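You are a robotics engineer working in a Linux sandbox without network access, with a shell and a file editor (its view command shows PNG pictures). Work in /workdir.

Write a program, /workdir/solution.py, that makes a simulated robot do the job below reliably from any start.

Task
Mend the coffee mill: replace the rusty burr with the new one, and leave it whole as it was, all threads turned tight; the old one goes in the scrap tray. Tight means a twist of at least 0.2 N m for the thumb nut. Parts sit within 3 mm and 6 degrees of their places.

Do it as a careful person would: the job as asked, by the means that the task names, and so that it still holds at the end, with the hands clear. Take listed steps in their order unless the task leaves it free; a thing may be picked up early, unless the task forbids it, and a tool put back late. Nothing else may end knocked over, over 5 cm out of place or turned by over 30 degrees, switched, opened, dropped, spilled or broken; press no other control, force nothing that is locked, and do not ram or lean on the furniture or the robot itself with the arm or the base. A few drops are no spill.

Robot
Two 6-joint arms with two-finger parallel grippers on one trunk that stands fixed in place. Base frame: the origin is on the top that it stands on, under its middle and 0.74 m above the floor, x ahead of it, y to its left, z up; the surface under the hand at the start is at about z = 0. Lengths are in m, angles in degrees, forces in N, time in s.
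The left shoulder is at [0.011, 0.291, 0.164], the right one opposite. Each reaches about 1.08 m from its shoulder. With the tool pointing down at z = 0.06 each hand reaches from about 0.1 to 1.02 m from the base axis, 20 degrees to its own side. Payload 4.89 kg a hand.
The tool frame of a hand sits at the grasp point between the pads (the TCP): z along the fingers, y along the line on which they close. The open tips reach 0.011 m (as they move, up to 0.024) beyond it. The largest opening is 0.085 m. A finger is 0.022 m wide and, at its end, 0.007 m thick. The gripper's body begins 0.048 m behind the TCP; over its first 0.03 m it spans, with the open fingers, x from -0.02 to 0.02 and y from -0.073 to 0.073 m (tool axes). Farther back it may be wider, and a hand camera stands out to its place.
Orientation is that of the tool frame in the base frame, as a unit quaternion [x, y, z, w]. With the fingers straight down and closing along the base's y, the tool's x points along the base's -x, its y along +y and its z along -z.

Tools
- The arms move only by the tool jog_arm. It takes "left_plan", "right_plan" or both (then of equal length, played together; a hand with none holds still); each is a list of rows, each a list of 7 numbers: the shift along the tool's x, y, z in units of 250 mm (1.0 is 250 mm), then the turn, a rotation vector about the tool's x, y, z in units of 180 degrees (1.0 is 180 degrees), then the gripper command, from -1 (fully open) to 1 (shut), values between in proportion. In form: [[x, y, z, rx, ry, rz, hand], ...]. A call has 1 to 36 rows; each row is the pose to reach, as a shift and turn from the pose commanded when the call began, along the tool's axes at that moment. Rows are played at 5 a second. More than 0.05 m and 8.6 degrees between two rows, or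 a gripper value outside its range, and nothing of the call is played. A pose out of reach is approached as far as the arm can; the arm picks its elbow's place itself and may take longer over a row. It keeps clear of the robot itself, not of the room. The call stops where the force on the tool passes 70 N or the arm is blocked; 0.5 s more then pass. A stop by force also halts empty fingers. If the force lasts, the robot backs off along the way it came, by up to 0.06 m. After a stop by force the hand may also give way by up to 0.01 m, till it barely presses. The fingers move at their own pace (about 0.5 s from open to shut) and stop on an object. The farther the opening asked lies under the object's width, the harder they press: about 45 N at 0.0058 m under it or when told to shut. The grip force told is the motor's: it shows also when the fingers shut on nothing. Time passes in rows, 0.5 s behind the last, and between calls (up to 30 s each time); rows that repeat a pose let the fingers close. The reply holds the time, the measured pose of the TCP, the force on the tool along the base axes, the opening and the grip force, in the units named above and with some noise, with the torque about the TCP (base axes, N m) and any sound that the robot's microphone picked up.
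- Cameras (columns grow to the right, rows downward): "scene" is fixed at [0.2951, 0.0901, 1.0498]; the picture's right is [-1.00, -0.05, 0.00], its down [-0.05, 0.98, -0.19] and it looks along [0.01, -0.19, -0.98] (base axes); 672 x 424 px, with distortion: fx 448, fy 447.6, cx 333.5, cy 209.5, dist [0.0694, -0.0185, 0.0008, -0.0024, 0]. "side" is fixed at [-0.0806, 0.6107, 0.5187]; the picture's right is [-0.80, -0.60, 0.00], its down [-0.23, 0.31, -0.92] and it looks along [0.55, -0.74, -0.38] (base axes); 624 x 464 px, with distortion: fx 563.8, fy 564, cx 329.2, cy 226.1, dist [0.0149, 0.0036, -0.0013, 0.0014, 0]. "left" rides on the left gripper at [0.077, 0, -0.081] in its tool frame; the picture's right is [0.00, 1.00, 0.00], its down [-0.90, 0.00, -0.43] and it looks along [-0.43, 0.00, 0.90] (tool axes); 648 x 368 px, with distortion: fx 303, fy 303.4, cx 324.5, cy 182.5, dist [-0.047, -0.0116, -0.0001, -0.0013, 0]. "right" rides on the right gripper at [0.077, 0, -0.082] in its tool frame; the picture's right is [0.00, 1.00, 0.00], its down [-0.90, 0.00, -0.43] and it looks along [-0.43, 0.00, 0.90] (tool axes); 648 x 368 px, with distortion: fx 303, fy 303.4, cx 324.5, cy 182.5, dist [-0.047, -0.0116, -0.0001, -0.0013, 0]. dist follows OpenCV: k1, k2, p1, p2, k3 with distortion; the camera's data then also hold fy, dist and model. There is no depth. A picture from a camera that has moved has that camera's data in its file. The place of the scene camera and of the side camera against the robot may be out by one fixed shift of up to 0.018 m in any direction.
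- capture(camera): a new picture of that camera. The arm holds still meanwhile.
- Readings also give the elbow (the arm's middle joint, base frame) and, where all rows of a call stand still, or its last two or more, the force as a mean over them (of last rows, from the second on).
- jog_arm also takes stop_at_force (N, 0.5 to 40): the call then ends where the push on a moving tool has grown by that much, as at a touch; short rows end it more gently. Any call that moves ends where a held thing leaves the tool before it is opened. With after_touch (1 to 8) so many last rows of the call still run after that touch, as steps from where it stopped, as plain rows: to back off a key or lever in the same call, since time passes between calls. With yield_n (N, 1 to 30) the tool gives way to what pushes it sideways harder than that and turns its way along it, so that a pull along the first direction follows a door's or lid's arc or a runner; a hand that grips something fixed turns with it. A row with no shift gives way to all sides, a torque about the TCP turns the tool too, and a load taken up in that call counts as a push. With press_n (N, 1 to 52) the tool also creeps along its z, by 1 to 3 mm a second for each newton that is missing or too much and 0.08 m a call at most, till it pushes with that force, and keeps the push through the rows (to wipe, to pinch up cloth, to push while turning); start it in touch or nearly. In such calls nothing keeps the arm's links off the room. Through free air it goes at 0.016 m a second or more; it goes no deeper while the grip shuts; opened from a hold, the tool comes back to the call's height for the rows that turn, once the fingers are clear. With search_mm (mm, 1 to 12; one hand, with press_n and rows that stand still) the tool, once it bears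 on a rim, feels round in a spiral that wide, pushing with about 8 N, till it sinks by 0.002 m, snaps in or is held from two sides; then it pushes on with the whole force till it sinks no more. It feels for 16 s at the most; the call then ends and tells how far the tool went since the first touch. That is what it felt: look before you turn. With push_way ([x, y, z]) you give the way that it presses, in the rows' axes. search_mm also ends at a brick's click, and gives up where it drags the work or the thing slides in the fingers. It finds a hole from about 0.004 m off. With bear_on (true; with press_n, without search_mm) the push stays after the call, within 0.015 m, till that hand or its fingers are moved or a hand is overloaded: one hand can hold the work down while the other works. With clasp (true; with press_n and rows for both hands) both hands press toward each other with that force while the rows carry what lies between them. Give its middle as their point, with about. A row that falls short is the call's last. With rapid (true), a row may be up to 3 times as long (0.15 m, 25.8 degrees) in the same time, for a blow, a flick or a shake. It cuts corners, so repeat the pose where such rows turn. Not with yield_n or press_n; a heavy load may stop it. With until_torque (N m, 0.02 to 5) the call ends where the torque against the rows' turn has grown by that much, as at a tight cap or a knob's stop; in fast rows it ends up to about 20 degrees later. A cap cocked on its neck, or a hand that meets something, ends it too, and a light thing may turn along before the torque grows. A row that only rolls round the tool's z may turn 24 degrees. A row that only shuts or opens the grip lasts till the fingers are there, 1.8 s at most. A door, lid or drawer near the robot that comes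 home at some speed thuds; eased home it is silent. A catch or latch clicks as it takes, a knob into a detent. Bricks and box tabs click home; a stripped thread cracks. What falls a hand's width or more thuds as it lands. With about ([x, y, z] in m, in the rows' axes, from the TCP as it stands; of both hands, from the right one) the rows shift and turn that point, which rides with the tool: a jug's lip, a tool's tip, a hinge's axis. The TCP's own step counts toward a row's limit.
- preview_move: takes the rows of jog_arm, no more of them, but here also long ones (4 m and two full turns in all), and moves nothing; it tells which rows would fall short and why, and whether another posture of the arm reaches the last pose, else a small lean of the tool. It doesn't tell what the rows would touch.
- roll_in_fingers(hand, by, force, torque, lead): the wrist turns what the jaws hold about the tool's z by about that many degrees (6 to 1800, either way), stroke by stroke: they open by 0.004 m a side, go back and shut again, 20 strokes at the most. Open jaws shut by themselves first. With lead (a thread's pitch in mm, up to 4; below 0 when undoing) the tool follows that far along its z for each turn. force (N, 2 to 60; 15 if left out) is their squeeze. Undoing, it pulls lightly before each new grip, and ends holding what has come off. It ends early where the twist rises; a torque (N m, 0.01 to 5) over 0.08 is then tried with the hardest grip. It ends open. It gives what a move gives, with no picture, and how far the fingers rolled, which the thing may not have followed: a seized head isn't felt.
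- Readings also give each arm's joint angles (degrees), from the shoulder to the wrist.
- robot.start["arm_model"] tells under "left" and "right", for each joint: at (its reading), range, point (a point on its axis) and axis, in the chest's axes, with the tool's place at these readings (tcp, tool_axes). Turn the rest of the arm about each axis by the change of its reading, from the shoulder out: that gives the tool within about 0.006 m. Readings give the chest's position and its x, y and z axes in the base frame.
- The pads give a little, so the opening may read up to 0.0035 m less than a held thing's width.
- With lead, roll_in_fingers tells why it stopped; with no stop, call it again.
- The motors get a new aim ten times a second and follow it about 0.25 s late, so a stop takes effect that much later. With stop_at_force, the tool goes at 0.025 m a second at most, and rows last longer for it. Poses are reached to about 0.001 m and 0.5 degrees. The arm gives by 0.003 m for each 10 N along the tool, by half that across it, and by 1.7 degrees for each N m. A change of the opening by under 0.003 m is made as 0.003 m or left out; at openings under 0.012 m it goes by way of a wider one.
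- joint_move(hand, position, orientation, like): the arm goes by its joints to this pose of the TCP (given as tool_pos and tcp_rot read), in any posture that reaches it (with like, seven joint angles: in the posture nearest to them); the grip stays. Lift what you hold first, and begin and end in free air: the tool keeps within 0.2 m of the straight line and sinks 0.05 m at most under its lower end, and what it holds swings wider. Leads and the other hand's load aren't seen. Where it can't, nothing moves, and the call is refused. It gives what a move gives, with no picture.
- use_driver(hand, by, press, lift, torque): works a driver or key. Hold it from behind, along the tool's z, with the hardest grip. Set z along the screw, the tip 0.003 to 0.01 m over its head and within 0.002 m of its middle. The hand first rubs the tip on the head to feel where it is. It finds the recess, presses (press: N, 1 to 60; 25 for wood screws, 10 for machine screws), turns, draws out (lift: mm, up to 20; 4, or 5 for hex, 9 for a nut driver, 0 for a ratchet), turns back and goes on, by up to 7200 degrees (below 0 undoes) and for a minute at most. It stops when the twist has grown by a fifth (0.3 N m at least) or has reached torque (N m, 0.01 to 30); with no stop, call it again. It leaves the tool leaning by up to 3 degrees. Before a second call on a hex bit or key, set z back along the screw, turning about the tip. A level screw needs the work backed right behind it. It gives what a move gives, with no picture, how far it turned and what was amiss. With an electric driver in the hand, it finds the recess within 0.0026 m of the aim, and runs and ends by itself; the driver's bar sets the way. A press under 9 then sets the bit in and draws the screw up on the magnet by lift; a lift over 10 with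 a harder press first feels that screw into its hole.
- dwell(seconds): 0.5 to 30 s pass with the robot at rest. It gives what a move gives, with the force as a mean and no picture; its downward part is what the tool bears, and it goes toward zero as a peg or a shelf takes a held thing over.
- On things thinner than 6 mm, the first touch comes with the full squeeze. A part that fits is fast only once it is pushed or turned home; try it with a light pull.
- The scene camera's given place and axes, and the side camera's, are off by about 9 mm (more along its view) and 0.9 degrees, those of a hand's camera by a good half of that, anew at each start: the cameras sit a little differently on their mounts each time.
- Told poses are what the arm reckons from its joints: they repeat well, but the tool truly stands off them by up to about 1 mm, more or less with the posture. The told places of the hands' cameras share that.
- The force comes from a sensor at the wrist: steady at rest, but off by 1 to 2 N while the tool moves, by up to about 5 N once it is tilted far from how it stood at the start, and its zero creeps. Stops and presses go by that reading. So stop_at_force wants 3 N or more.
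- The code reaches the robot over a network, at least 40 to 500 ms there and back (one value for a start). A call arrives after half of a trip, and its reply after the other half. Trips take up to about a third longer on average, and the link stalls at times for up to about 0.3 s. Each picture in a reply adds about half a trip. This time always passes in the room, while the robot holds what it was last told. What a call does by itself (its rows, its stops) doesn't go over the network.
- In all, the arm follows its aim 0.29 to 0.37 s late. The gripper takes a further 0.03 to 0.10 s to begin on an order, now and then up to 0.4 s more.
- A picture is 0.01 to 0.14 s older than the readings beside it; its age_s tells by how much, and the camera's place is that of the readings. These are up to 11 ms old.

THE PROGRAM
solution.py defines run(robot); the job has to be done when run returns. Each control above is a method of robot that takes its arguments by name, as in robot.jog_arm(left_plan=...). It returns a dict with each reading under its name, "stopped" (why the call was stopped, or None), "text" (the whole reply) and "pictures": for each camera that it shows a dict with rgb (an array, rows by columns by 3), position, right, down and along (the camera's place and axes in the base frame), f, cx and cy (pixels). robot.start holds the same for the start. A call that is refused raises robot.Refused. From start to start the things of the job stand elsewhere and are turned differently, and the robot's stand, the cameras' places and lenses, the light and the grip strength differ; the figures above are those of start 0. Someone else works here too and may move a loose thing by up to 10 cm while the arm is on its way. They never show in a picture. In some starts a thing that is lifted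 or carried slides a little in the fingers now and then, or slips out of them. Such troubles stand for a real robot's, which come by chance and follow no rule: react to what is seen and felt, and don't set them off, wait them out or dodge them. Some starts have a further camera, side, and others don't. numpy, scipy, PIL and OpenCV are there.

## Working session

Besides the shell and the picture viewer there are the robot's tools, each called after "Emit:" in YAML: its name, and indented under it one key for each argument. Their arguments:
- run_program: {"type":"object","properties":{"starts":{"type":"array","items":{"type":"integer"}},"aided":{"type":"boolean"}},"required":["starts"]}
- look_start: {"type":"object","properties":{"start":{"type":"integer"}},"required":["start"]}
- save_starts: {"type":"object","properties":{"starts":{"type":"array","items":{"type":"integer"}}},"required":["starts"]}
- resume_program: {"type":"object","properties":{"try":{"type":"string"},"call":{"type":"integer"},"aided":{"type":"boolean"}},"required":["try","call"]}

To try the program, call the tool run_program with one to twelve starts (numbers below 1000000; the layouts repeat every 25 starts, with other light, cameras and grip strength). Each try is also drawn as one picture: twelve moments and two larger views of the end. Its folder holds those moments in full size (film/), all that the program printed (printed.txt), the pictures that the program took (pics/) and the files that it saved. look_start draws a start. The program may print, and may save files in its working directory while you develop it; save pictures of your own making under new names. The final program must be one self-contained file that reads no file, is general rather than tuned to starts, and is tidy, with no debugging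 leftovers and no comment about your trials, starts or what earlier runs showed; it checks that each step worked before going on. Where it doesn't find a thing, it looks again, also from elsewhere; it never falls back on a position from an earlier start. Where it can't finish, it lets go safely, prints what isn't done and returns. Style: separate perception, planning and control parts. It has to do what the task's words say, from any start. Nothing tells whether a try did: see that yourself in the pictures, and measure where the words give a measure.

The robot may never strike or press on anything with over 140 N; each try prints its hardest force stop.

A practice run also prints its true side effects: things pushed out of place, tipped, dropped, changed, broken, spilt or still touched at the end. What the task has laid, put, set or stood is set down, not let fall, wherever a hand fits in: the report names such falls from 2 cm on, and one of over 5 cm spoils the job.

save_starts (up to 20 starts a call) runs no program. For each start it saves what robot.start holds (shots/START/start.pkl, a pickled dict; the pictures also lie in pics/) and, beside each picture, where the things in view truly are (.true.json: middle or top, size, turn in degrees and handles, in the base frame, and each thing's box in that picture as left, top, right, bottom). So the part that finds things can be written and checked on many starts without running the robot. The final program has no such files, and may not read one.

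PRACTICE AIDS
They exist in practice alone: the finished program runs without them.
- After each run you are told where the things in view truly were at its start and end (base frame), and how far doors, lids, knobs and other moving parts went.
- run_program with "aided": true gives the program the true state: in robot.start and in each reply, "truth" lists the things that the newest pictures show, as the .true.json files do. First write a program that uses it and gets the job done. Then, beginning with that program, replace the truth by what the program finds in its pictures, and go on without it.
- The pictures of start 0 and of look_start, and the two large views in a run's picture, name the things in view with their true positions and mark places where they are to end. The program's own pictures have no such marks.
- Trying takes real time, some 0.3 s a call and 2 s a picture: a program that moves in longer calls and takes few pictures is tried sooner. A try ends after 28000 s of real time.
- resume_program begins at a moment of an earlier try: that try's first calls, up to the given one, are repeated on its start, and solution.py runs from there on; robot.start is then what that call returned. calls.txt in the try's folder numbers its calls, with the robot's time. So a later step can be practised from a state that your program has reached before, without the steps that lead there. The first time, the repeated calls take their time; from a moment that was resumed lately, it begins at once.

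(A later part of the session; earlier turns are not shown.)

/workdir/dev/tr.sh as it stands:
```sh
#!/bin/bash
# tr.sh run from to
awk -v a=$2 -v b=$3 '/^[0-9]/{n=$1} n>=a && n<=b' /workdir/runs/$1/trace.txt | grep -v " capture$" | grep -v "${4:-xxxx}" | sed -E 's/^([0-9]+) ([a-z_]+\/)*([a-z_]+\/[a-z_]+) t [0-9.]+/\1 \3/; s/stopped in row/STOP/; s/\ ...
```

View /workdir/runs/014_start5/film.png

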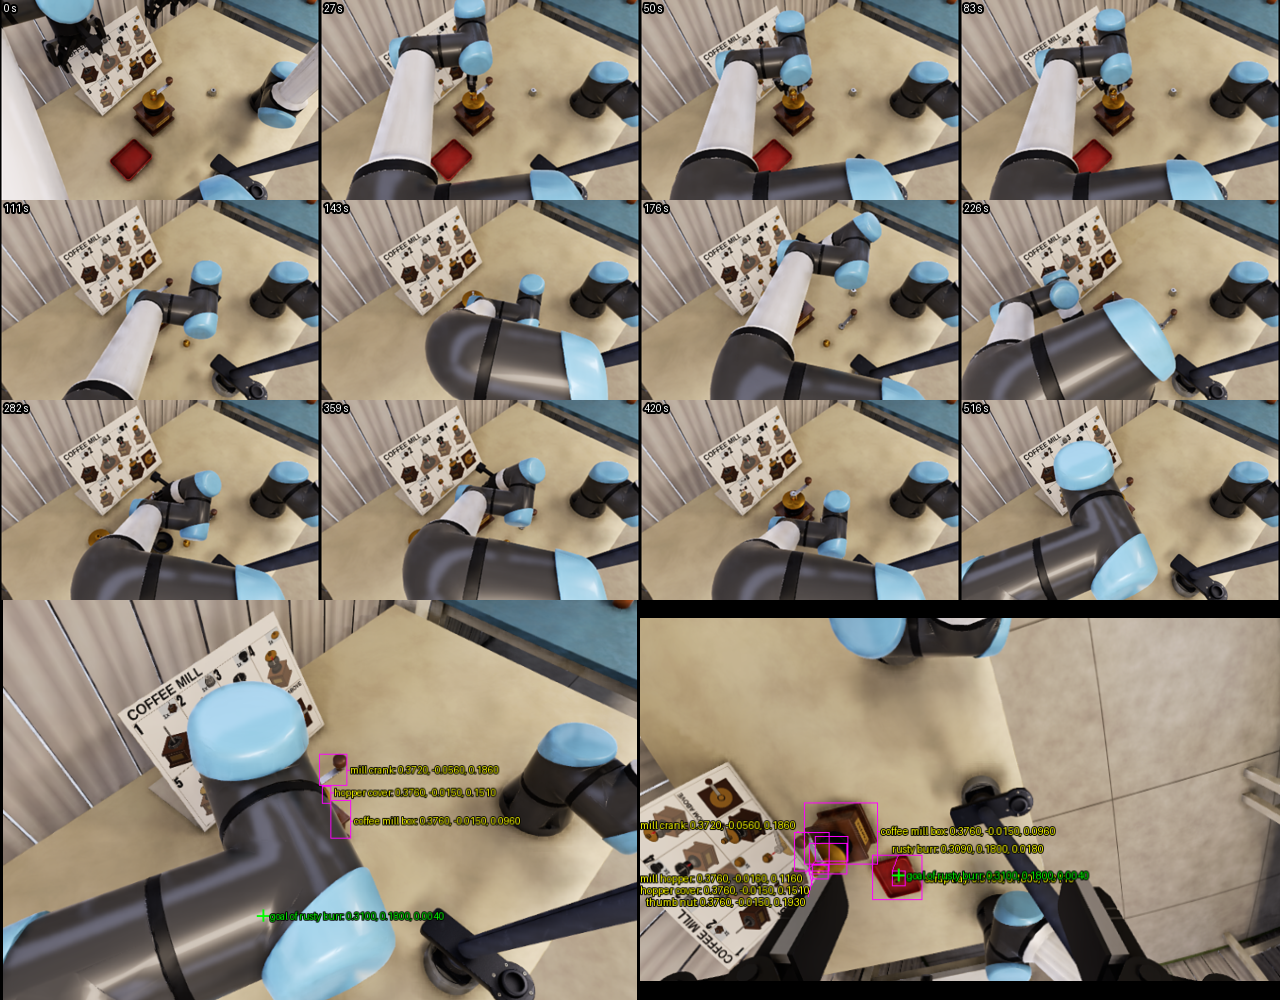

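```bash
cd /workdir && python3 dev/ev.py 014 | cut -c1-220; dev/tr.sh 014_start5 210 249 "find \(scrap\|rusty\)"
```

```text
014_start0
  54 park/lower_to/slide SLIDE mill crank [-0.0, -0.0, 0.0] tilt 7->4 w0.026
  55 park/lower_to/slide SLIDE mill crank [1.0, 0.0, -4.0] tilt 4->0 w0.026
  103..104 pick/reach_round/go_to_best MOVED new burr [0.244, -0.097, 0.014] by [13.0, 63.0, 0.0] yaw -5 tilt 0
  133 put_on/work_down/feel_for_hole SLIDE mill hopper [-1.0, 1.0, 2.0] tilt 1->2 w0.0036
  167 put_on/let_go/set_opening DROP mill crank from [0.408, -0.122, 0.187] to [0.409, -0.123, 0.183] tilt 7 tool [0.38, -0.09, 0.194]
014_start3
  55 park/lower_to/slide SLIDE mill crank [-0.0, -0.0, 0.0] tilt 7->4 w0.026
  56 park/lower_to/slide SLIDE mill crank [1.0, -0.0, -4.0] tilt 4->0 w0.026
  129 put_on/slide SLIDE mill hopper [0.0, -0.0, 0.0] tilt 0->5 w0.0048
  132 put_on/let_go/set_opening DROP mill hopper from [0.172, -0.206, 0.12] to [0.174, -0.206, 0.116] tilt 0 tool [0.187, -0.166, 0.157]
  164 put_on/slide SLIDE mill crank [0.0, 0.0, -0.0] tilt 0->3 w0.026
014_start5
  37 park/carry_over/go_to_best TEXT ['heard: thud', 'stopped in row 5 (left hand): the held thing left the tool; the commanded pose is now the measured one'] w0.0
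  37 park/carry_over/go_to_best DROP thumb nut from [0.377, -0.014, 0.225] to [0.198, -0.018, 0.011] tilt 0 tool [0.344, -0.017, 0.27]
  62 park/lower_to/slide SLIDE mill crank [-0.0, -0.0, 1.0] tilt 6->3 w0.026
  63 park/lower_to/slide SLIDE mill crank [1.0, 0.0, -3.0] tilt 3->0 w0.026
  118 carry_to/carry_over/go_to_best TEXT ['stopped in row 4 (left hand): the held thing left the tool; the commanded pose is now the measured one'] w0.0
  118 carry_to/carry_over/go_to_best DROP new burr from [0.272, -0.3, 0.074] to [0.273, -0.283, 0.014] tilt 0 tool [0.279, -0.299, 0.209]
  150 pick/take_up/slide TEXT ['stopped in row 4 (left hand): the held thing left the tool; the commanded pose is now the measured one'] w0.0
  150 pick/take_up/slide DROP mill hopper from [0.262, 0.059, 0.026] to [0.266, 0.053, 0.026] tilt 0 tool [0.261, 0.018, 0.124]
  165 carry_to/carry_over/go_to_best SLIDE mill hopper [-3.0, 0.0, 3.0] tilt 0->2 w0.0031
  198 put_on/slide SLIDE mill crank [-0.0, -0.0, -0.0] tilt 0->3 w0.026
210 take_up/slide l [0.1974, -0.0163, 0.0853] F [0.4, -0.6, -0.5] Tz -0.01 w 0.026 g 42.2
211 carry_over/go_to_best l [0.3766, -0.0137, 0.2391] F [-0.1, -1.2, -0.5] Tz -0.01 w 0.026 g 42.7
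  find mill box True u0.87 [0.376, -0.0148, 0.0] y-3.9 t0.0 ERR [-1.0, -0.8, 0.0] y0.1 truetilt 0
  load thumb nut u0.40 NONE [0.3754, -0.0165, 0.2133] y-4.0 t0.1 ERR [-0.6, -1.5, -0.7] y-0.0 truetilt 0
213 start_nut/roll l [0.3767, -0.0138, 0.2393] F [0.0, -0.2, -0.2] Tz -0.01 w 0.026 g 43.0
214 start_nut/slide l [0.3763, -0.0165, 0.2239] F [0.0, -0.4, -0.1] Tz -0.01 w 0.026 g 42.0
215 start_nut/slide l [0.3771, -0.015, 0.2152] F [0.6, 0.9, -0.5] Tz -0.02 w 0.026 g 43.1 STOP 7 
216 start_nut/roll l [0.3776, -0.0149, 0.2135] F [1.9, 3.0, 3.0] Tz 0.02 w 0.0257 g 42.2
217 nut_is_free/slide l [0.3774, -0.0147, 0.2135] F [0.5, 1.0, 0.3] Tz -0.03 w 0.0257 g 42.6 STOP 4 
218 nut_is_free/slide l [0.3774, -0.0151, 0.2135] F [0.2, 4.7, 1.3] Tz -0.03 w 0.0257 g 43.1
219 let_go/set_opening l [0.3774, -0.0148, 0.2134] F [0.2, 0.1, 0.7] Tz -0.01 w 0.0459 g 0.0
220 stroke/roll l [0.3759, -0.0158, 0.2137] F [0.5, -0.3, 0.5] Tz -0.01 w 0.0381 g 0.0
221 stroke/roll l [0.3753, -0.0144, 0.2127] F [0.2, 4.2, 1.8] Tz 0.01 w 0.026 g 12.8
222 stroke/roll l [0.3755, -0.0156, 0.2122] F [0.6, 0.0, 0.6] Tz 0.0 w 0.0384 g 0.0
223 stroke/roll l [0.3752, -0.0141, 0.2111] F [-0.2, 4.3, 1.3] Tz 0.04 w 0.026 g 13.5
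224 stroke/roll l [0.3751, -0.0152, 0.2111] F [0.0, -0.6, 0.6] Tz -0.01 w 0.0384 g 0.0
225 stroke/roll l [0.375, -0.0144, 0.2096] F [0.8, 4.8, 1.2] Tz 0.02 w 0.026 g 13.7
226 stroke/roll l [0.3746, -0.0155, 0.2098] F [-0.6, -1.3, 1.0] Tz -0.02 w 0.0384 g 0.0
227 stroke/roll l [0.3763, -0.0153, 0.2092] F [5.1, -2.0, 0.2] Tz 0.02 w 0.026 g 12.9
228 stroke/roll l [0.3754, -0.016, 0.2084] F [0.2, -0.2, 0.6] Tz -0.01 w 0.0384 g 0.0
229 stroke/roll l [0.3748, -0.0151, 0.2073] F [-3.4, 4.8, 1.9] Tz 0.01 w 0.026 g 13.4
230 stroke/roll l [0.3754, -0.0161, 0.2076] F [-0.3, -0.8, 1.2] Tz -0.02 w 0.0384 g 0.1
231 stroke/roll l [0.375, -0.0146, 0.2067] F [2.1, 0.0, -0.1] Tz -0.23 w 0.026 g 13.7 STOP 16 (left hand): the torque grew by the amount asked; the commanded pose is now 
232 tighten_nut/roll l [0.3747, -0.0149, 0.2076] F [-0.2, -0.4, 1.4] Tz -0.01 w 0.0384 g 0.1
233 tighten_nut/stand_still l [0.3747, -0.0149, 0.2076] F [-0.2, -0.4, 1.3] Tz -0.01 w 0.0384 g 0.1
234 tighten_nut/set_opening l [0.3751, -0.0145, 0.2079] F [1.9, 1.8, 1.6] Tz 0.0 w 0.0279 g 42.8
235 tighten_nut/roll l [0.3749, -0.014, 0.2079] F [1.9, 3.4, 1.1] Tz 0.11 w 0.0276 g 42.7
236 tighten_nut/roll l [0.3747, -0.0138, 0.2079] F [2.3, 2.7, 0.1] Tz 0.04 w 0.0273 g 43.0
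237 tighten_nut/roll l [0.375, -0.0141, 0.2079] F [2.5, 3.2, 0.4] Tz -0.06 w 0.0267 g 43.2
238 tighten_nut/roll l [0.375, -0.014, 0.2079] F [3.3, 2.3, 1.0] Tz -0.09 w 0.026 g 42.6
239 tighten_nut/roll l [0.3752, -0.014, 0.2079] F [3.3, 2.1, 0.4] Tz 0.24 w 0.026 g 43.0
240 tighten_nut/roll l [0.3752, -0.014, 0.2079] F [2.7, 1.6, 1.0] Tz 0.29 w 0.0257 g 42.5
241 tighten_nut/roll l [0.3753, -0.014, 0.2079] F [2.6, 1.7, 0.5] Tz 0.35 w 0.026 g 42.7
242 tighten_nut/roll l [0.3754, -0.0141, 0.2079] F [3.3, 2.1, 0.4] Tz 0.41 w 0.026 g 42.8
243 leave_nut/set_opening l [0.3747, -0.0149, 0.2078] F [0.6, -0.2, 0.5] Tz -0.02 w 0.0459 g 0.0
244 leave_nut/slide l [0.3746, -0.0148, 0.2576] F [-0.2, -0.3, -0.1] Tz -0.01 w 0.0459 g 0.0
  crank True u0.91 [0.3752, -0.0155, 0.168] y-94.9 t0.0 ERR [-0.5, -1.3, 0.5] y0.1 truetilt 0
  find crank True u0.00 [0.3752, -0.0155, 0.0] y-3.7 t0.0 ERR [-0.8, -0.5, 0.0] y0.3 truetilt 0
246 look_over/hunt/shows/<genexpr>/look_round/go_to_best t 513.7 l [0.1909, 0.2145, 0.3597] F [0.0, -0.7, 0.7] Tz -0.03 w 0.0853 g 0.1
>>>>> The mill is mended.
248 withdraw/set_opening l [0.191, 0.2146, 0.3598] F [0.0, -0.9, 0.7] Tz -0.03 w 0.0853 g 0.1
249 withdraw/go_to_best l [0.191, 0.2146, 0.3598] F [-0.1, -0.8, 0.7] Tz -0.03 w 0.0853 g 0.1
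```

Emit:
run_program:
  starts: [18,19,20,21,22,23,24,4,7,8,11,13]
  aided: true

```text
start 18: the program ran to its end; ended at 457 s after 210 calls; force stops 0; side effects: none; picture: runs/015_start18/film.png
truly, at the start (base frame, m): coffee mill box middle [0.284, -0.235, 0.096], turned -109.0 degrees; new burr middle [0.074, -0.094, 0.014], turned -67.0 degrees; mill hopper middle [0.284, -0.235, 0.116], turned -109.0 degrees; hopper cover middle [0.284, -0.235, 0.152], turned -109.0 degrees; mill crank middle [0.27, -0.275, 0.186], turned -109.0 degrees; thumb nut middle [0.284, -0.235, 0.193], turned -109.0 degrees; scrap tray top [0.21, 0.23, 0.004], turned -90.0 degrees; leaflet middle [0.55, -0.196, 0.133], turned -95.0 degrees
truly, at the end (base frame, m): coffee mill box middle [0.284, -0.234, 0.096], turned -109.0 degrees; new burr middle [0.284, -0.233, 0.104], turned -25.0 degrees; mill hopper middle [0.283, -0.233, 0.116], turned -109.0 degrees; hopper cover middle [0.283, -0.234, 0.151], turned -109.0 degrees; mill crank middle [0.272, -0.273, 0.186], turned -108.0 degrees; thumb nut middle [0.284, -0.234, 0.193], turned 8.0 degrees; rusty burr middle [0.209, 0.23, 0.018], turned 150.0 degrees; scrap tray top [0.21, 0.23, 0.004], turned -90.0 degrees; scrap tray middle [0.21, 0.23, 0.011], turned -90.0 degrees
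[208] The mill is mended.

start 19: the program ran to its end; ended at 468 s after 210 calls; force stops 0; side effects: none; picture: runs/015_start19/film.png
truly, at the start (base frame, m): coffee mill box middle [0.301, -0.127, 0.096], turned -61.0 degrees; new burr middle [0.138, -0.1, 0.014], turned 127.0 degrees; mill hopper middle [0.301, -0.127, 0.116], turned -61.0 degrees; hopper cover middle [0.301, -0.127, 0.152], turned -61.0 degrees; mill crank middle [0.322, -0.164, 0.186], turned -61.0 degrees; thumb nut middle [0.301, -0.127, 0.193], turned -61.0 degrees; scrap tray top [0.26, 0.23, 0.004], turned -90.0 degrees; leaflet middle [0.537, -0.006, 0.133], turned -84.0 degrees
truly, at the end (base frame, m): coffee mill box middle [0.302, -0.127, 0.096], turned -61.0 degrees; mill hopper middle [0.303, -0.126, 0.116], turned -61.0 degrees; hopper cover middle [0.302, -0.127, 0.151], turned -62.0 degrees; mill crank middle [0.323, -0.162, 0.186], turned -60.0 degrees; thumb nut middle [0.302, -0.127, 0.193], turned -111.0 degrees; rusty burr middle [0.26, 0.229, 0.018], turned 46.0 degrees; scrap tray top [0.26, 0.23, 0.004], turned -90.0 degrees; scrap tray middle [0.26, 0.23, 0.011], turned -90.0 degrees
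[208] The mill is mended.

start 20: the program ran to its end; ended at 460 s after 213 calls; force stops 0; side effects: none; picture: runs/015_start20/film.png
truly, at the start (base frame, m): coffee mill box middle [0.269, -0.154, 0.096], turned -69.0 degrees; new burr middle [0.048, -0.24, 0.014], turned -161.0 degrees; mill hopper middle [0.269, -0.154, 0.116], turned -69.0 degrees; hopper cover middle [0.269, -0.154, 0.152], turned -69.0 degrees; mill crank middle [0.283, -0.193, 0.186], turned -69.0 degrees; thumb nut middle [0.269, -0.154, 0.193], turned -69.0 degrees; scrap tray top [0.26, 0.18, 0.004], turned -90.0 degrees; leaflet middle [0.511, -0.101, 0.133], turned -88.0 degrees
truly, at the end (base frame, m): coffee mill box middle [0.269, -0.155, 0.096], turned -70.0 degrees; new burr middle [0.269, -0.155, 0.104], turned -127.0 degrees; mill hopper middle [0.268, -0.154, 0.116], turned -71.0 degrees; hopper cover middle [0.268, -0.154, 0.151], turned -70.0 degrees; mill crank middle [0.285, -0.193, 0.186], turned -67.0 degrees; thumb nut middle [0.269, -0.155, 0.193], turned -130.0 degrees; rusty burr middle [0.261, 0.179, 0.018], turned -75.0 degrees; scrap tray top [0.26, 0.18, 0.004], turned -90.0 degrees; scrap tray middle [0.26, 0.18, 0.011], turned -90.0 degrees
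[209] Trying again: the arm was stopped on its way.
[211] The mill is mended.

start 21: the program ran to its end; ended at 487 s after 221 calls; force stops 0; side effects: none; picture: runs/015_start21/film.png
truly, at the start (base frame, m): coffee mill box middle [0.347, -0.085, 0.096], turned -83.0 degrees; new burr middle [0.22, -0.196, 0.014], turned 112.0 degrees; mill hopper middle [0.347, -0.085, 0.116], turned -83.0 degrees; hopper cover middle [0.347, -0.085, 0.152], turned -83.0 degrees; mill crank middle [0.352, -0.126, 0.186], turned -83.0 degrees; thumb nut middle [0.347, -0.085, 0.193], turned -83.0 degrees; scrap tray top [0.31, 0.23, 0.004], turned -90.0 degrees; leaflet middle [0.636, -0.003, 0.133], turned -79.0 degrees
truly, at the end (base frame, m): coffee mill box middle [0.349, -0.086, 0.096], turned -83.0 degrees; new burr middle [0.349, -0.086, 0.104], turned 112.0 degrees; mill hopper middle [0.35, -0.085, 0.116], turned -81.0 degrees; hopper cover middle [0.349, -0.086, 0.152], turned -83.0 degrees; mill crank middle [0.356, -0.127, 0.186], turned -81.0 degrees; thumb nut middle [0.349, -0.086, 0.193], turned -133.0 degrees; rusty burr middle [0.31, 0.229, 0.018], turned -104.0 degrees; scrap tray top [0.31, 0.23, 0.004], turned -90.0 degrees; scrap tray middle [0.31, 0.23, 0.011], turned -90.0 degrees
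[219] The mill is mended.

start 22: the program ran to its end; ended at 408 s after 204 calls; force stops 0; side effects: none; picture: runs/015_start22/film.png
truly, at the start (base frame, m): coffee mill box middle [0.209, -0.077, 0.096], turned -148.0 degrees; new burr middle [0.266, -0.206, 0.014], turned 57.0 degrees; mill hopper middle [0.209, -0.077, 0.116], turned -148.0 degrees; hopper cover middle [0.209, -0.077, 0.152], turned -148.0 degrees; mill crank middle [0.173, -0.099, 0.186], turned -148.0 degrees; thumb nut middle [0.209, -0.077, 0.193], turned -148.0 degrees; scrap tray top [0.21, 0.23, 0.004], turned -90.0 degrees; leaflet middle [0.549, -0.195, 0.133], turned -90.0 degrees
truly, at the end (base frame, m): coffee mill box middle [0.21, -0.076, 0.096], turned -148.0 degrees; new burr middle [0.211, -0.076, 0.104], turned 45.0 degrees; mill hopper middle [0.211, -0.075, 0.116], turned -148.0 degrees; hopper cover middle [0.211, -0.076, 0.151], turned -147.0 degrees; mill crank middle [0.176, -0.099, 0.186], turned -147.0 degrees; thumb nut middle [0.21, -0.076, 0.193], turned -55.0 degrees; rusty burr middle [0.21, 0.231, 0.018], turned -165.0 degrees; scrap tray top [0.21, 0.23, 0.004], turned -90.0 degrees; scrap tray middle [0.21, 0.23, 0.011], turned -90.0 degrees
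[202] The mill is mended.

start 23: the program ran to its end; ended at 455 s after 202 calls; force stops 0; side effects: none; picture: runs/015_start23/film.png
truly, at the start (base frame, m): coffee mill box middle [0.244, -0.189, 0.096], turned -62.0 degrees; new burr middle [0.271, -0.011, 0.014], turned 57.0 degrees; mill hopper middle [0.244, -0.189, 0.116], turned -62.0 degrees; hopper cover middle [0.244, -0.189, 0.152], turned -62.0 degrees; mill crank middle [0.264, -0.226, 0.186], turned -62.0 degrees; thumb nut middle [0.244, -0.189, 0.193], turned -62.0 degrees; scrap tray top [0.31, 0.23, 0.004], turned -90.0 degrees; leaflet middle [0.658, -0.179, 0.133], turned -93.0 degrees
truly, at the end (base frame, m): coffee mill box middle [0.243, -0.19, 0.096], turned -62.0 degrees; new burr middle [0.243, -0.19, 0.104], turned 70.0 degrees; mill hopper middle [0.244, -0.19, 0.116], turned -62.0 degrees; hopper cover middle [0.243, -0.191, 0.151], turned -62.0 degrees; mill crank middle [0.262, -0.227, 0.186], turned -64.0 degrees; thumb nut middle [0.243, -0.19, 0.193], turned -178.0 degrees; rusty burr middle [0.311, 0.229, 0.018], turned -90.0 degrees; scrap tray top [0.31, 0.23, 0.004], turned -90.0 degrees; scrap tray middle [0.31, 0.23, 0.011], turned -90.0 degrees
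[200] The mill is mended.

start 24: the program ran to its end; ended at 879 s after 495 calls; force stops 0; side effects: none; picture: runs/015_start24/film.png
truly, at the start (base frame, m): coffee mill box middle [0.274, -0.146, 0.096], turned -114.0 degrees; new burr middle [0.2, -0.285, 0.014], turned 127.0 degrees; mill hopper middle [0.274, -0.146, 0.116], turned -114.0 degrees; hopper cover middle [0.274, -0.146, 0.152], turned -114.0 degrees; mill crank middle [0.257, -0.184, 0.186], turned -114.0 degrees; thumb nut middle [0.274, -0.146, 0.193], turned -114.0 degrees; scrap tray top [0.21, 0.23, 0.004], turned -90.0 degrees; leaflet middle [0.52, -0.152, 0.133], turned -80.0 degrees
truly, at the end (base frame, m): coffee mill box middle [0.265, -0.141, 0.096], turned -111.0 degrees; new burr middle [0.264, -0.141, 0.104], turned 128.0 degrees; mill hopper middle [0.264, -0.142, 0.116], turned -120.0 degrees; hopper cover middle [0.264, -0.141, 0.151], turned -111.0 degrees; mill crank middle [0.247, -0.179, 0.186], turned -115.0 degrees; thumb nut middle [0.265, -0.141, 0.193], turned 20.0 degrees; rusty burr middle [0.21, 0.229, 0.018], turned -165.0 degrees; scrap tray top [0.21, 0.23, 0.004], turned -90.0 degrees; leaflet middle [0.57, -0.165, 0.133], turned -92.0 degrees
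[111] Trying again: the new burr slipped from the fingers.
[229] Trying again: the crank has turned with the nut.
[262] Trying again: the crank has turned with the nut.
[294] Trying again: the crank has turned with the nut.
[329] Trying again: the crank has turned with the nut.
[368] Trying again: the crank has turned with the nut.
[413] Trying again: the crank has turned with the nut.
[455] Trying again: the crank has turned with the nut.
[493] Stopped: the crank has turned with the nut. Not done: turn the thumb nut tight; look the work over.

start 4: the program ran to its end; ended at 439 s after 211 calls; force stops 0; side effects: none; picture: runs/015_start4/film.png
truly, at the start (base frame, m): coffee mill box middle [0.189, -0.14, 0.096], turned -94.0 degrees; new burr middle [0.332, -0.251, 0.014], turned -90.0 degrees; mill hopper middle [0.189, -0.14, 0.116], turned -94.0 degrees; hopper cover middle [0.189, -0.14, 0.152], turned -94.0 degrees; mill crank middle [0.186, -0.182, 0.186], turned -94.0 degrees; thumb nut middle [0.189, -0.14, 0.193], turned -94.0 degrees; scrap tray top [0.26, 0.18, 0.004], turned -90.0 degrees; leaflet middle [0.549, -0.251, 0.133], turned -92.0 degrees
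truly, at the end (base frame, m): coffee mill box middle [0.188, -0.141, 0.096], turned -94.0 degrees; new burr middle [0.188, -0.141, 0.104], turned -109.0 degrees; mill hopper middle [0.187, -0.14, 0.116], turned -92.0 degrees; hopper cover middle [0.188, -0.14, 0.152], turned -94.0 degrees; mill crank middle [0.186, -0.182, 0.186], turned -94.0 degrees; thumb nut middle [0.188, -0.141, 0.193], turned -164.0 degrees; rusty burr middle [0.26, 0.181, 0.018], turned -120.0 degrees; scrap tray top [0.26, 0.18, 0.004], turned -90.0 degrees; scrap tray middle [0.26, 0.18, 0.011], turned -90.0 degrees
[207] Trying again: the arm was stopped on its way.
[209] The mill is mended.

start 7: the program ran to its end; ended at 595 s after 212 calls; force stops 0; side effects: none; picture: runs/015_start7/film.png
truly, at the start (base frame, m): coffee mill box middle [0.363, -0.077, 0.096], turned -92.0 degrees; new burr middle [0.233, -0.155, 0.014], turned 2.0 degrees; mill hopper middle [0.363, -0.077, 0.116], turned -92.0 degrees; hopper cover middle [0.363, -0.077, 0.152], turned -92.0 degrees; mill crank middle [0.362, -0.119, 0.186], turned -92.0 degrees; thumb nut middle [0.363, -0.077, 0.193], turned -92.0 degrees; scrap tray top [0.31, 0.28, 0.004], turned -90.0 degrees; leaflet middle [0.588, -0.08, 0.133], turned -94.0 degrees
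truly, at the end (base frame, m): coffee mill box middle [0.363, -0.077, 0.096], turned -92.0 degrees; new burr middle [0.363, -0.077, 0.104], turned 0.0 degrees; mill hopper middle [0.326, 0.294, 0.039], turned -133.0 degrees; hopper cover middle [0.321, 0.091, 0.017], turned -90.0 degrees; mill crank middle [0.41, 0.107, 0.019], turned -90.0 degrees; thumb nut middle [0.23, 0.061, 0.011], turned 17.0 degrees; rusty burr middle [0.292, 0.275, 0.018], turned -111.0 degrees; scrap tray top [0.311, 0.284, 0.004], turned -89.0 degrees; scrap tray middle [0.311, 0.284, 0.011], turned -89.0 degrees
[128] Trying again: the mill box has moved.
[129] Trying again: the hopper slipped from the fingers.
[210] Stopped: the hopper is nowhere to be seen. Not done: put the hopper on; put the cover on; put the crank on; turn the thumb nut tight; look the work over.

start 8: the program ran to its end; ended at 459 s after 221 calls; force stops 0; side effects: none; picture: runs/015_start8/film.png
truly, at the start (base frame, m): coffee mill box middle [0.239, -0.248, 0.096], turned -93.0 degrees; new burr middle [0.198, -0.4, 0.014], turned -76.0 degrees; mill hopper middle [0.239, -0.248, 0.116], turned -93.0 degrees; hopper cover middle [0.239, -0.248, 0.152], turned -93.0 degrees; mill crank middle [0.237, -0.289, 0.186], turned -93.0 degrees; thumb nut middle [0.239, -0.248, 0.193], turned -93.0 degrees; scrap tray top [0.26, 0.13, 0.004], turned -90.0 degrees; leaflet middle [0.52, -0.146, 0.133], turned -73.0 degrees
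truly, at the end (base frame, m): coffee mill box middle [0.24, -0.248, 0.096], turned -94.0 degrees; new burr middle [0.24, -0.248, 0.104], turned 11.0 degrees; mill hopper middle [0.24, -0.249, 0.116], turned -90.0 degrees; hopper cover middle [0.24, -0.247, 0.151], turned -94.0 degrees; mill crank middle [0.238, -0.289, 0.186], turned -92.0 degrees; thumb nut middle [0.24, -0.248, 0.193], turned 179.0 degrees; rusty burr middle [0.262, 0.13, 0.018], turned -119.0 degrees; scrap tray top [0.26, 0.13, 0.004], turned -90.0 degrees; scrap tray middle [0.26, 0.13, 0.011], turned -90.0 degrees
[219] The mill is mended.

start 11: the program ran to its end; ended at 534 s after 222 calls; force stops 0; side effects: none; picture: runs/015_start11/film.png
truly, at the start (base frame, m): coffee mill box middle [0.2, -0.182, 0.096], turned -77.0 degrees; new burr middle [0.217, -0.347, 0.014], turned -151.0 degrees; mill hopper middle [0.2, -0.182, 0.116], turned -77.0 degrees; hopper cover middle [0.2, -0.182, 0.152], turned -77.0 degrees; mill crank middle [0.21, -0.222, 0.186], turned -77.0 degrees; thumb nut middle [0.2, -0.182, 0.193], turned -77.0 degrees; scrap tray top [0.26, 0.23, 0.004], turned -90.0 degrees; leaflet middle [0.48, -0.18, 0.133], turned -81.0 degrees
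truly, at the end (base frame, m): coffee mill box middle [0.201, -0.182, 0.096], turned -77.0 degrees; mill hopper middle [0.202, -0.182, 0.116], turned -78.0 degrees; hopper cover middle [0.201, -0.182, 0.151], turned -77.0 degrees; mill crank middle [0.211, -0.222, 0.186], turned -76.0 degrees; thumb nut middle [0.201, -0.182, 0.193], turned -135.0 degrees; rusty burr middle [0.26, 0.229, 0.018], turned -75.0 degrees; scrap tray top [0.26, 0.23, 0.004], turned -90.0 degrees; scrap tray middle [0.26, 0.23, 0.011], turned -90.0 degrees
[105] Trying again: the new burr has moved.
[220] The mill is mended.

start 13: the program ran to its end; ended at 488 s after 213 calls; force stops 0; side effects: none; picture: runs/015_start13/film.png
truly, at the start (base frame, m): coffee mill box middle [0.146, -0.064, 0.096], turned -87.0 degrees; new burr middle [0.303, -0.325, 0.014], turned 66.0 degrees; mill hopper middle [0.146, -0.064, 0.116], turned -87.0 degrees; hopper cover middle [0.146, -0.064, 0.152], turned -87.0 degrees; mill crank middle [0.148, -0.106, 0.186], turned -87.0 degrees; thumb nut middle [0.146, -0.064, 0.193], turned -87.0 degrees; scrap tray top [0.21, 0.18, 0.004], turned -90.0 degrees; leaflet middle [0.458, -0.254, 0.133], turned -94.0 degrees
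truly, at the end (base frame, m): coffee mill box middle [0.145, -0.063, 0.096], turned -87.0 degrees; new burr middle [0.145, -0.063, 0.104], turned 158.0 degrees; mill hopper middle [0.146, -0.064, 0.116], turned -91.0 degrees; hopper cover middle [0.145, -0.063, 0.151], turned -87.0 degrees; mill crank middle [0.147, -0.105, 0.186], turned -89.0 degrees; thumb nut middle [0.145, -0.063, 0.193], turned -133.0 degrees; rusty burr middle [0.21, 0.179, 0.018], turned -45.0 degrees; scrap tray top [0.21, 0.18, 0.004], turned -90.0 degrees; scrap tray middle [0.21, 0.18, 0.011], turned -90.0 degrees
[211] The mill is mended.
```

```bash
cd /workdir && python3 dev/ev.py 015 | grep -v "mill crank" | cut -c1-200; dev/tr.sh 015_start20 208 210 | cut -c1-400; grep "^209 " runs/015_start20/trace.txt | cut -c150-;  grep "^207 " runs/015_start4/trace.txt
```

```text
015_start11
  103..104 pick/reach_round/go_to_best MOVED new burr [0.217, -0.347, 0.014] by [43.0, 32.0, 0.0] yaw 1 tilt 0
015_start13
015_start18
015_start19
015_start20
015_start21
015_start22
015_start23
015_start24
  67..68 park/carry_over/go_to_best MOVED leaflet [0.52, -0.152, 0.133] by [31.0, -7.0, 0.0] yaw -7 tilt 0
  69..70 park/lower_to/slide MOVED leaflet [0.551, -0.159, 0.133] by [10.0, -2.0, 0.0] yaw -3 tilt 0
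  70..71 park/lower_to/slide MOVED leaflet [0.561, -0.161, 0.133] by [8.0, -4.0, 0.0] yaw -2 tilt 0
  83 park/carry_over/go_to_best SLIDE mill hopper [-3.0, 0.0, 5.0] tilt 1->2 w0.0045
  86 park/lower_to/slide SLIDE mill hopper [2.0, -1.0, -0.0] tilt 2->0 w0.0039
  111 pick/take_up/slide TEXT ['stopped in row 4 (left hand): the held thing left the tool; the commanded pose is now the measured one'] w0.0
  111 pick/take_up/slide DROP new burr from [0.2, -0.286, 0.014] to [0.187, -0.326, 0.014] tilt 0 tool [0.205, -0.29, 0.086]
015_start4
015_start7
  37 park/carry_over/go_to_best SLIDE thumb nut [0.0, -1.0, 3.0] tilt 0->1 w0.0256
  127 carry_to/carry_over/go_to_best SLIDE mill hopper [-3.0, -1.0, 3.0] tilt 0->1 w0.0032
  129 carry_to/carry_over/go_to_best TEXT ['heard: thud', 'stopped in row 10 (left hand): the held thing left the tool; the commanded pose is now the measured one'] w0.0
  129 carry_to/carry_over/go_to_best DROP mill hopper from [0.362, -0.077, 0.236] to [0.33, 0.297, 0.04] tilt 72 tool [0.32, 0.251, 0.33]
  128..129 carry_to/carry_over/go_to_best MOVED rusty burr [0.309, 0.28, 0.018] by [-12.0, -1.0, 0.0] yaw 5 tilt 0
  129..130 take_stock/set_opening MOVED rusty burr [0.297, 0.279, 0.018] by [-5.0, -4.0, 0.0] yaw 4 tilt 0
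015_start8
  crank True u0.89 [0.2687, -0.1564, 0.168] y-67.5 t0.0 ERR [0.1, -2.1, 0.5] y-0.5 truetilt 0
  find crank True u0.00 [0.2687, -0.1564, 0.0] y20.1 t0.0 ERR [-0.3, -1.4, 0.0] y0.1 truetilt 0
209 look_over/hunt/shows/<genexpr>/look_round/go_to_best t 456.0 l [0.1254, 0.1692, 0.3598] F [0.2, -0.4, -0.2] Tz 0.01 w 0.0851 g 0.0
>>>>> Trying again: the arm was stopped on its way.
210 look_over/hunt/shows/<genexpr>/look_round/go_to_best t 457.4 l [0.1377, 0.1743, 0.3598] F [-0.5, 0.0, -0.4] Tz 0.02 w 0.0851 g 0.0

207 look_over/hunt/shows/<genexpr>/look_round/go_to_best t 435.0 l [0.1224, 0.2226, 0.3588] F [-0.9, -0.5, 0.0] Tz -0.06 w 0.0852 g 0.0 q6 13.5
```

```bash
cd /workdir && dev/tr.sh 015_start24 108 135 "find \(scrap\|rusty\|thumb\|cover\|crank\|hopper\)"; dev/tr.sh 015_start24 212 262 "find \(scrap\|rusty\|thumb\|cover\|hopper\)"
```

```text
  find new burr True u0.72 [0.1984, -0.2864, -0.0] y0.0 t0.0 ERR [-1.6, -1.4, -0.0] y0.0 truetilt 0
109 reach_round/slide l [0.2049, -0.2894, 0.0268] F [-0.3, -0.1, 0.4] Tz 0.02 w 0.0423 g 0.0
110 pick/set_opening l [0.2051, -0.2894, 0.0269] F [0.3, 0.1, -0.1] Tz 0.02 w 0.0364 g 38.1
111 take_up/slide l [0.205, -0.2897, 0.0861] F [-0.7, 0.0, -0.7] Tz -0.02 w 0.0 g 20.3 STOP 4 (left hand): the held thing left the tool; the commanded pose is now the mea
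>>>>> Trying again: the new burr slipped from the fingers.
112 take_stock/set_opening l [0.2049, -0.2897, 0.086] F [-0.6, 0.1, -0.8] Tz -0.02 w 0.042 g 0.0
113 look_round/go_to_best l [0.1858, -0.2876, 0.1403] F [0.7, -1.1, -0.2] Tz 0.0 w 0.0851 g 0.0
115 look_round/go_to_best l [0.2001, -0.2735, 0.1406] F [-0.4, -1.1, -0.3] Tz 0.01 w 0.0851 g 0.0
117 look_round/go_to_best l [0.2106, -0.289, 0.1401] F [0.3, -0.5, -0.1] Tz 0.01 w 0.0851 g 0.1
  fallen new burr True u0.76 [0.1864, -0.3273, 0.0] y0.0 t0.0 ERR [-0.6, -1.3, 0.0] y0.0 truetilt 0
119 reach_round/go_to_best l [0.1421, -0.141, 0.2196] F [-0.4, 0.1, 0.0] Tz 0.0 w 0.0417 g 0.1
120 reach_round/go_to_best l [0.1927, -0.3271, 0.0855] F [-1.1, 0.3, -0.1] Tz 0.03 w 0.0417 g 0.0
  find new burr True u0.65 [0.1859, -0.327, -0.0] y0.0 t0.0 ERR [-1.1, -1.0, -0.0] y0.0 truetilt 0
122 reach_round/slide l [0.1924, -0.327, 0.0255] F [-1.0, 0.2, 0.3] Tz 0.02 w 0.0417 g 0.0
  find new burr True u0.60 [0.186, -0.3273, 0.0] y0.0 t0.0 ERR [-1.0, -1.3, 0.0] y0.0 truetilt 0
124 reach_round/slide l [0.1931, -0.3273, 0.0254] F [-1.2, 0.3, -0.2] Tz 0.04 w 0.0417 g 0.1
125 pick/set_opening l [0.1929, -0.3273, 0.0259] F [-1.0, -0.6, -0.4] Tz -0.04 w 0.0356 g 37.9
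126 take_up/slide l [0.1928, -0.3271, 0.0859] F [-1.0, -0.2, -2.8] Tz -0.02 w 0.0356 g 37.9
127 carry_over/go_to_best l [0.2795, -0.1474, 0.2399] F [-0.6, 0.2, -2.1] Tz 0.01 w 0.0356 g 37.4
  find mill box True u0.92 [0.2723, -0.1467, 0.0] y-24.2 t0.0 ERR [-1.7, -0.7, 0.0] y-0.2 truetilt 0
  load new burr u0.77 slip [0.2, -0.6, -0.7] [-0.1, -0.1, -0.2] [0.2721, -0.1471, 0.2143] y-8.8 t0.3 ERR [-0.9, -1.1, -0.7] y-0.0 truetilt 0
129 put_on/slide l [0.2792, -0.1476, 0.2237] F [-0.6, 0.2, -1.7] Tz 0.03 w 0.0356 g 37.7
130 work_down/slide l [0.2794, -0.1477, 0.142] F [0.0, 1.0, -2.2] Tz 0.0 w 0.0356 g 38.4 STOP 23 
131 work_down/slide l [0.2797, -0.1478, 0.1155] F [-0.4, 1.0, 0.3] Tz 0.01 w 0.0356 g 37.3 STOP 8 
132 let_go/set_opening l [0.2793, -0.1487, 0.1155] F [0.1, 0.4, 0.4] Tz -0.05 w 0.042 g 0.0
133 put_on/slide l [0.2788, -0.1486, 0.1353] F [-0.5, 0.3, -0.9] Tz 0.01 w 0.0423 g 0.1
134 put_on/slide l [0.2789, -0.1485, 0.2426] F [-0.4, -0.3, -1.4] Tz -0.05 w 0.0423 g 0.1
  find new burr True u0.75 [0.2721, -0.147, 0.0] y-24.3 t0.0 ERR [-1.9, -1.0, 0.0] y-0.3 truetilt 0
212 stroke/roll l [0.273, -0.1466, 0.2085] F [0.3, -1.0, 0.3] Tz 0.0 w 0.0381 g 0.1
213 stroke/roll l [0.2729, -0.1464, 0.2074] F [0.4, -0.3, 0.8] Tz 0.04 w 0.026 g 9.2
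214 stroke/roll l [0.273, -0.1464, 0.2074] F [0.3, -0.8, 0.3] Tz 0.0 w 0.0375 g 0.1
215 stroke/roll l [0.2729, -0.1465, 0.2069] F [0.2, -0.9, 0.5] Tz -0.18 w 0.0263 g 9.6 STOP 12 (left hand): the torque grew by the amount asked; the commanded pose is now
216 tighten_nut/roll l [0.273, -0.1464, 0.2077] F [0.0, -0.8, -0.1] Tz 0.01 w 0.0381 g 0.0
217 tighten_nut/stand_still l [0.2729, -0.1464, 0.2074] F [0.2, -0.8, -0.3] Tz 0.01 w 0.0381 g 0.0
218 tighten_nut/set_opening l [0.2729, -0.1464, 0.2075] F [0.4, -0.7, 0.4] Tz 0.0 w 0.0277 g 38.0
219 tighten_nut/roll l [0.273, -0.1464, 0.2075] F [-0.2, -0.5, -0.2] Tz 0.05 w 0.0272 g 37.6
220 tighten_nut/roll l [0.273, -0.1464, 0.2075] F [0.7, -1.1, -0.4] Tz -0.09 w 0.0263 g 37.8
221 tighten_nut/roll l [0.273, -0.1464, 0.2075] F [0.1, -1.0, -0.2] Tz 0.14 w 0.026 g 37.9
222 tighten_nut/roll l [0.273, -0.1464, 0.2075] F [0.3, -1.0, -0.1] Tz 0.21 w 0.026 g 37.9
223 tighten_nut/roll l [0.273, -0.1465, 0.2075] F [0.1, -0.8, -0.4] Tz 0.27 w 0.026 g 37.0
224 tighten_nut/roll l [0.273, -0.1465, 0.2075] F [0.0, -1.4, -0.4] Tz 0.32 w 0.026 g 37.5
225 tighten_nut/roll l [0.273, -0.1465, 0.2075] F [-0.3, -1.1, 0.1] Tz 0.36 w 0.026 g 38.1
226 tighten_nut/roll l [0.273, -0.1465, 0.2075] F [0.7, -1.0, -0.4] Tz 0.46 w 0.026 g 37.5
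227 leave_nut/set_opening l [0.273, -0.1465, 0.2074] F [1.2, -0.6, -0.4] Tz -0.01 w 0.0459 g 0.1
228 leave_nut/slide l [0.2729, -0.1465, 0.2576] F [0.2, -0.6, -1.3] Tz -0.03 w 0.0459 g 0.2
  crank True u0.86 [0.2717, -0.1466, 0.168] y-118.0 t0.0 ERR [-2.0, -1.7, 0.5] y-0.0 truetilt 0
  find crank True u0.00 [0.2717, -0.1466, 0.0] y-24.0 t0.0 ERR [-1.3, -0.6, 0.0] y-0.0 truetilt 0
>>>>> Trying again: the crank has turned with the nut.
230 reach_round/go_to_best l [0.2717, -0.1464, 0.2528] F [0.4, -0.3, -0.1] Tz 0.01 w 0.0459 g 0.1
232 reach_round/slide l [0.2718, -0.1468, 0.2077] F [0.3, -0.4, 0.2] Tz 0.0 w 0.0459 g 0.1
234 reach_round/slide l [0.2722, -0.1458, 0.2067] F [0.7, -0.8, 0.4] Tz 0.01 w 0.0459 g 0.0
235 stroke/roll l [0.2719, -0.1468, 0.2074] F [0.6, -1.0, -0.2] Tz 0.01 w 0.0381 g 0.1
236 stroke/roll l [0.2726, -0.1457, 0.2075] F [2.5, 2.4, 0.8] Tz 0.05 w 0.0263 g 13.7
237 leave_nut/set_opening l [0.2719, -0.1463, 0.2075] F [0.4, -0.3, -0.1] Tz 0.02 w 0.0459 g 0.0
238 leave_nut/slide l [0.2717, -0.1461, 0.2577] F [0.0, -0.3, 0.1] Tz -0.02 w 0.0459 g 0.1
239 reach_round/go_to_best l [0.2337, -0.2195, 0.2532] F [0.4, 0.1, 0.1] Tz 0.0 w 0.0501 g 0.1
  crank True u0.87 [0.2714, -0.1456, 0.168] y-117.2 t0.0 ERR [-2.3, -0.6, 0.5] y0.8 truetilt 0
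  find crank True u0.00 [0.2714, -0.1456, 0.0] y-23.4 t0.0 ERR [-0.6, -0.6, 0.0] y-0.4 truetilt 0
241 reach_round/slide l [0.2332, -0.22, 0.2532] F [0.5, 0.2, -0.1] Tz -0.01 w 0.0501 g 0.0
242 reach_round/slide l [0.2336, -0.2202, 0.2085] F [-0.3, -0.9, 0.5] Tz 0.02 w 0.0501 g 0.1
  crank True u0.84 [0.2719, -0.1449, 0.168] y-117.0 t0.0 ERR [-1.8, -0.0, 0.5] y1.0 truetilt 0
  find crank True u0.00 [0.2719, -0.1449, 0.0] y-23.3 t0.0 ERR [-0.1, 0.1, 0.0] y-0.3 truetilt 0
244 reach_round/slide l [0.234, -0.2194, 0.2086] F [0.2, -0.7, 0.5] Tz 0.01 w 0.0501 g 0.1
245 turn_crank/set_opening l [0.2341, -0.2192, 0.2086] F [0.5, 0.7, 1.1] Tz 0.0 w 0.0272 g 1.3
246 do_up_nut/turn_crank l [0.2393, -0.2207, 0.2079] F [-1.7, 4.8, 0.5] Tz 0.02 w 0.0277 g 2.9
247 turn_crank/set_opening l [0.2395, -0.22, 0.2079] F [0.0, -0.9, 0.2] Tz 0.0 w 0.0501 g 0.1
248 turn_crank/slide l [0.2395, -0.2215, 0.2579] F [-0.1, -0.7, -0.5] Tz -0.01 w 0.0501 g 0.1
  crank True u0.81 [0.2713, -0.1457, 0.168] y-117.0 t0.0 ERR [-1.8, -1.2, 0.5] y-0.0 truetilt 0
  find crank True u0.00 [0.2713, -0.1457, 0.0] y-23.5 t0.0 ERR [-0.7, -0.7, 0.0] y-0.5 truetilt 0
250 reach_round/go_to_best l [0.2713, -0.146, 0.2527] F [0.1, -1.2, 0.0] Tz 0.0 w 0.0459 g 0.1
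252 reach_round/slide l [0.2713, -0.1463, 0.208] F [0.4, -0.4, 0.4] Tz 0.01 w 0.0459 g 0.0
254 stroke/roll l [0.2714, -0.1463, 0.2079] F [0.3, -0.5, 0.3] Tz 0.01 w 0.0381 g 0.1
255 stroke/roll l [0.2724, -0.1465, 0.2083] F [1.6, -0.9, 0.7] Tz 0.05 w 0.0272 g 18.3 STOP 4 (left hand): the torque grew by the amount asked; the commanded pose is now 
256 tighten_nut/roll l [0.2723, -0.1463, 0.2069] F [-0.1, -0.2, 0.2] Tz -0.01 w 0.0384 g 0.1
257 tighten_nut/stand_still l [0.2723, -0.1463, 0.207] F [0.1, 0.0, 0.0] Tz -0.01 w 0.0384 g 0.0
258 tighten_nut/set_opening l [0.2724, -0.1463, 0.2072] F [0.0, 0.1, 0.3] Tz 0.05 w 0.0269 g 37.7
259 tighten_nut/roll l [0.2723, -0.1462, 0.2072] F [-0.4, -0.8, 0.2] Tz 0.53 w 0.0269 g 37.8
260 leave_nut/set_opening l [0.2723, -0.1462, 0.2071] F [0.2, -0.4, 0.4] Tz 0.01 w 0.0456 g 0.1
261 leave_nut/slide l [0.2718, -0.146, 0.2577] F [0.2, -0.1, -0.2] Tz -0.03 w 0.0456 g 0.0
  crank True u0.86 [0.2708, -0.1459, 0.168] y-117.2 t0.0 ERR [-2.9, -1.0, 0.5] y0.8 truetilt 0
  find crank True u0.00 [0.2708, -0.1459, 0.0] y-23.4 t0.0 ERR [-1.2, -0.9, 0.0] y-0.4 truetilt 0
>>>>> Trying again: the crank has turned with the nut.
```

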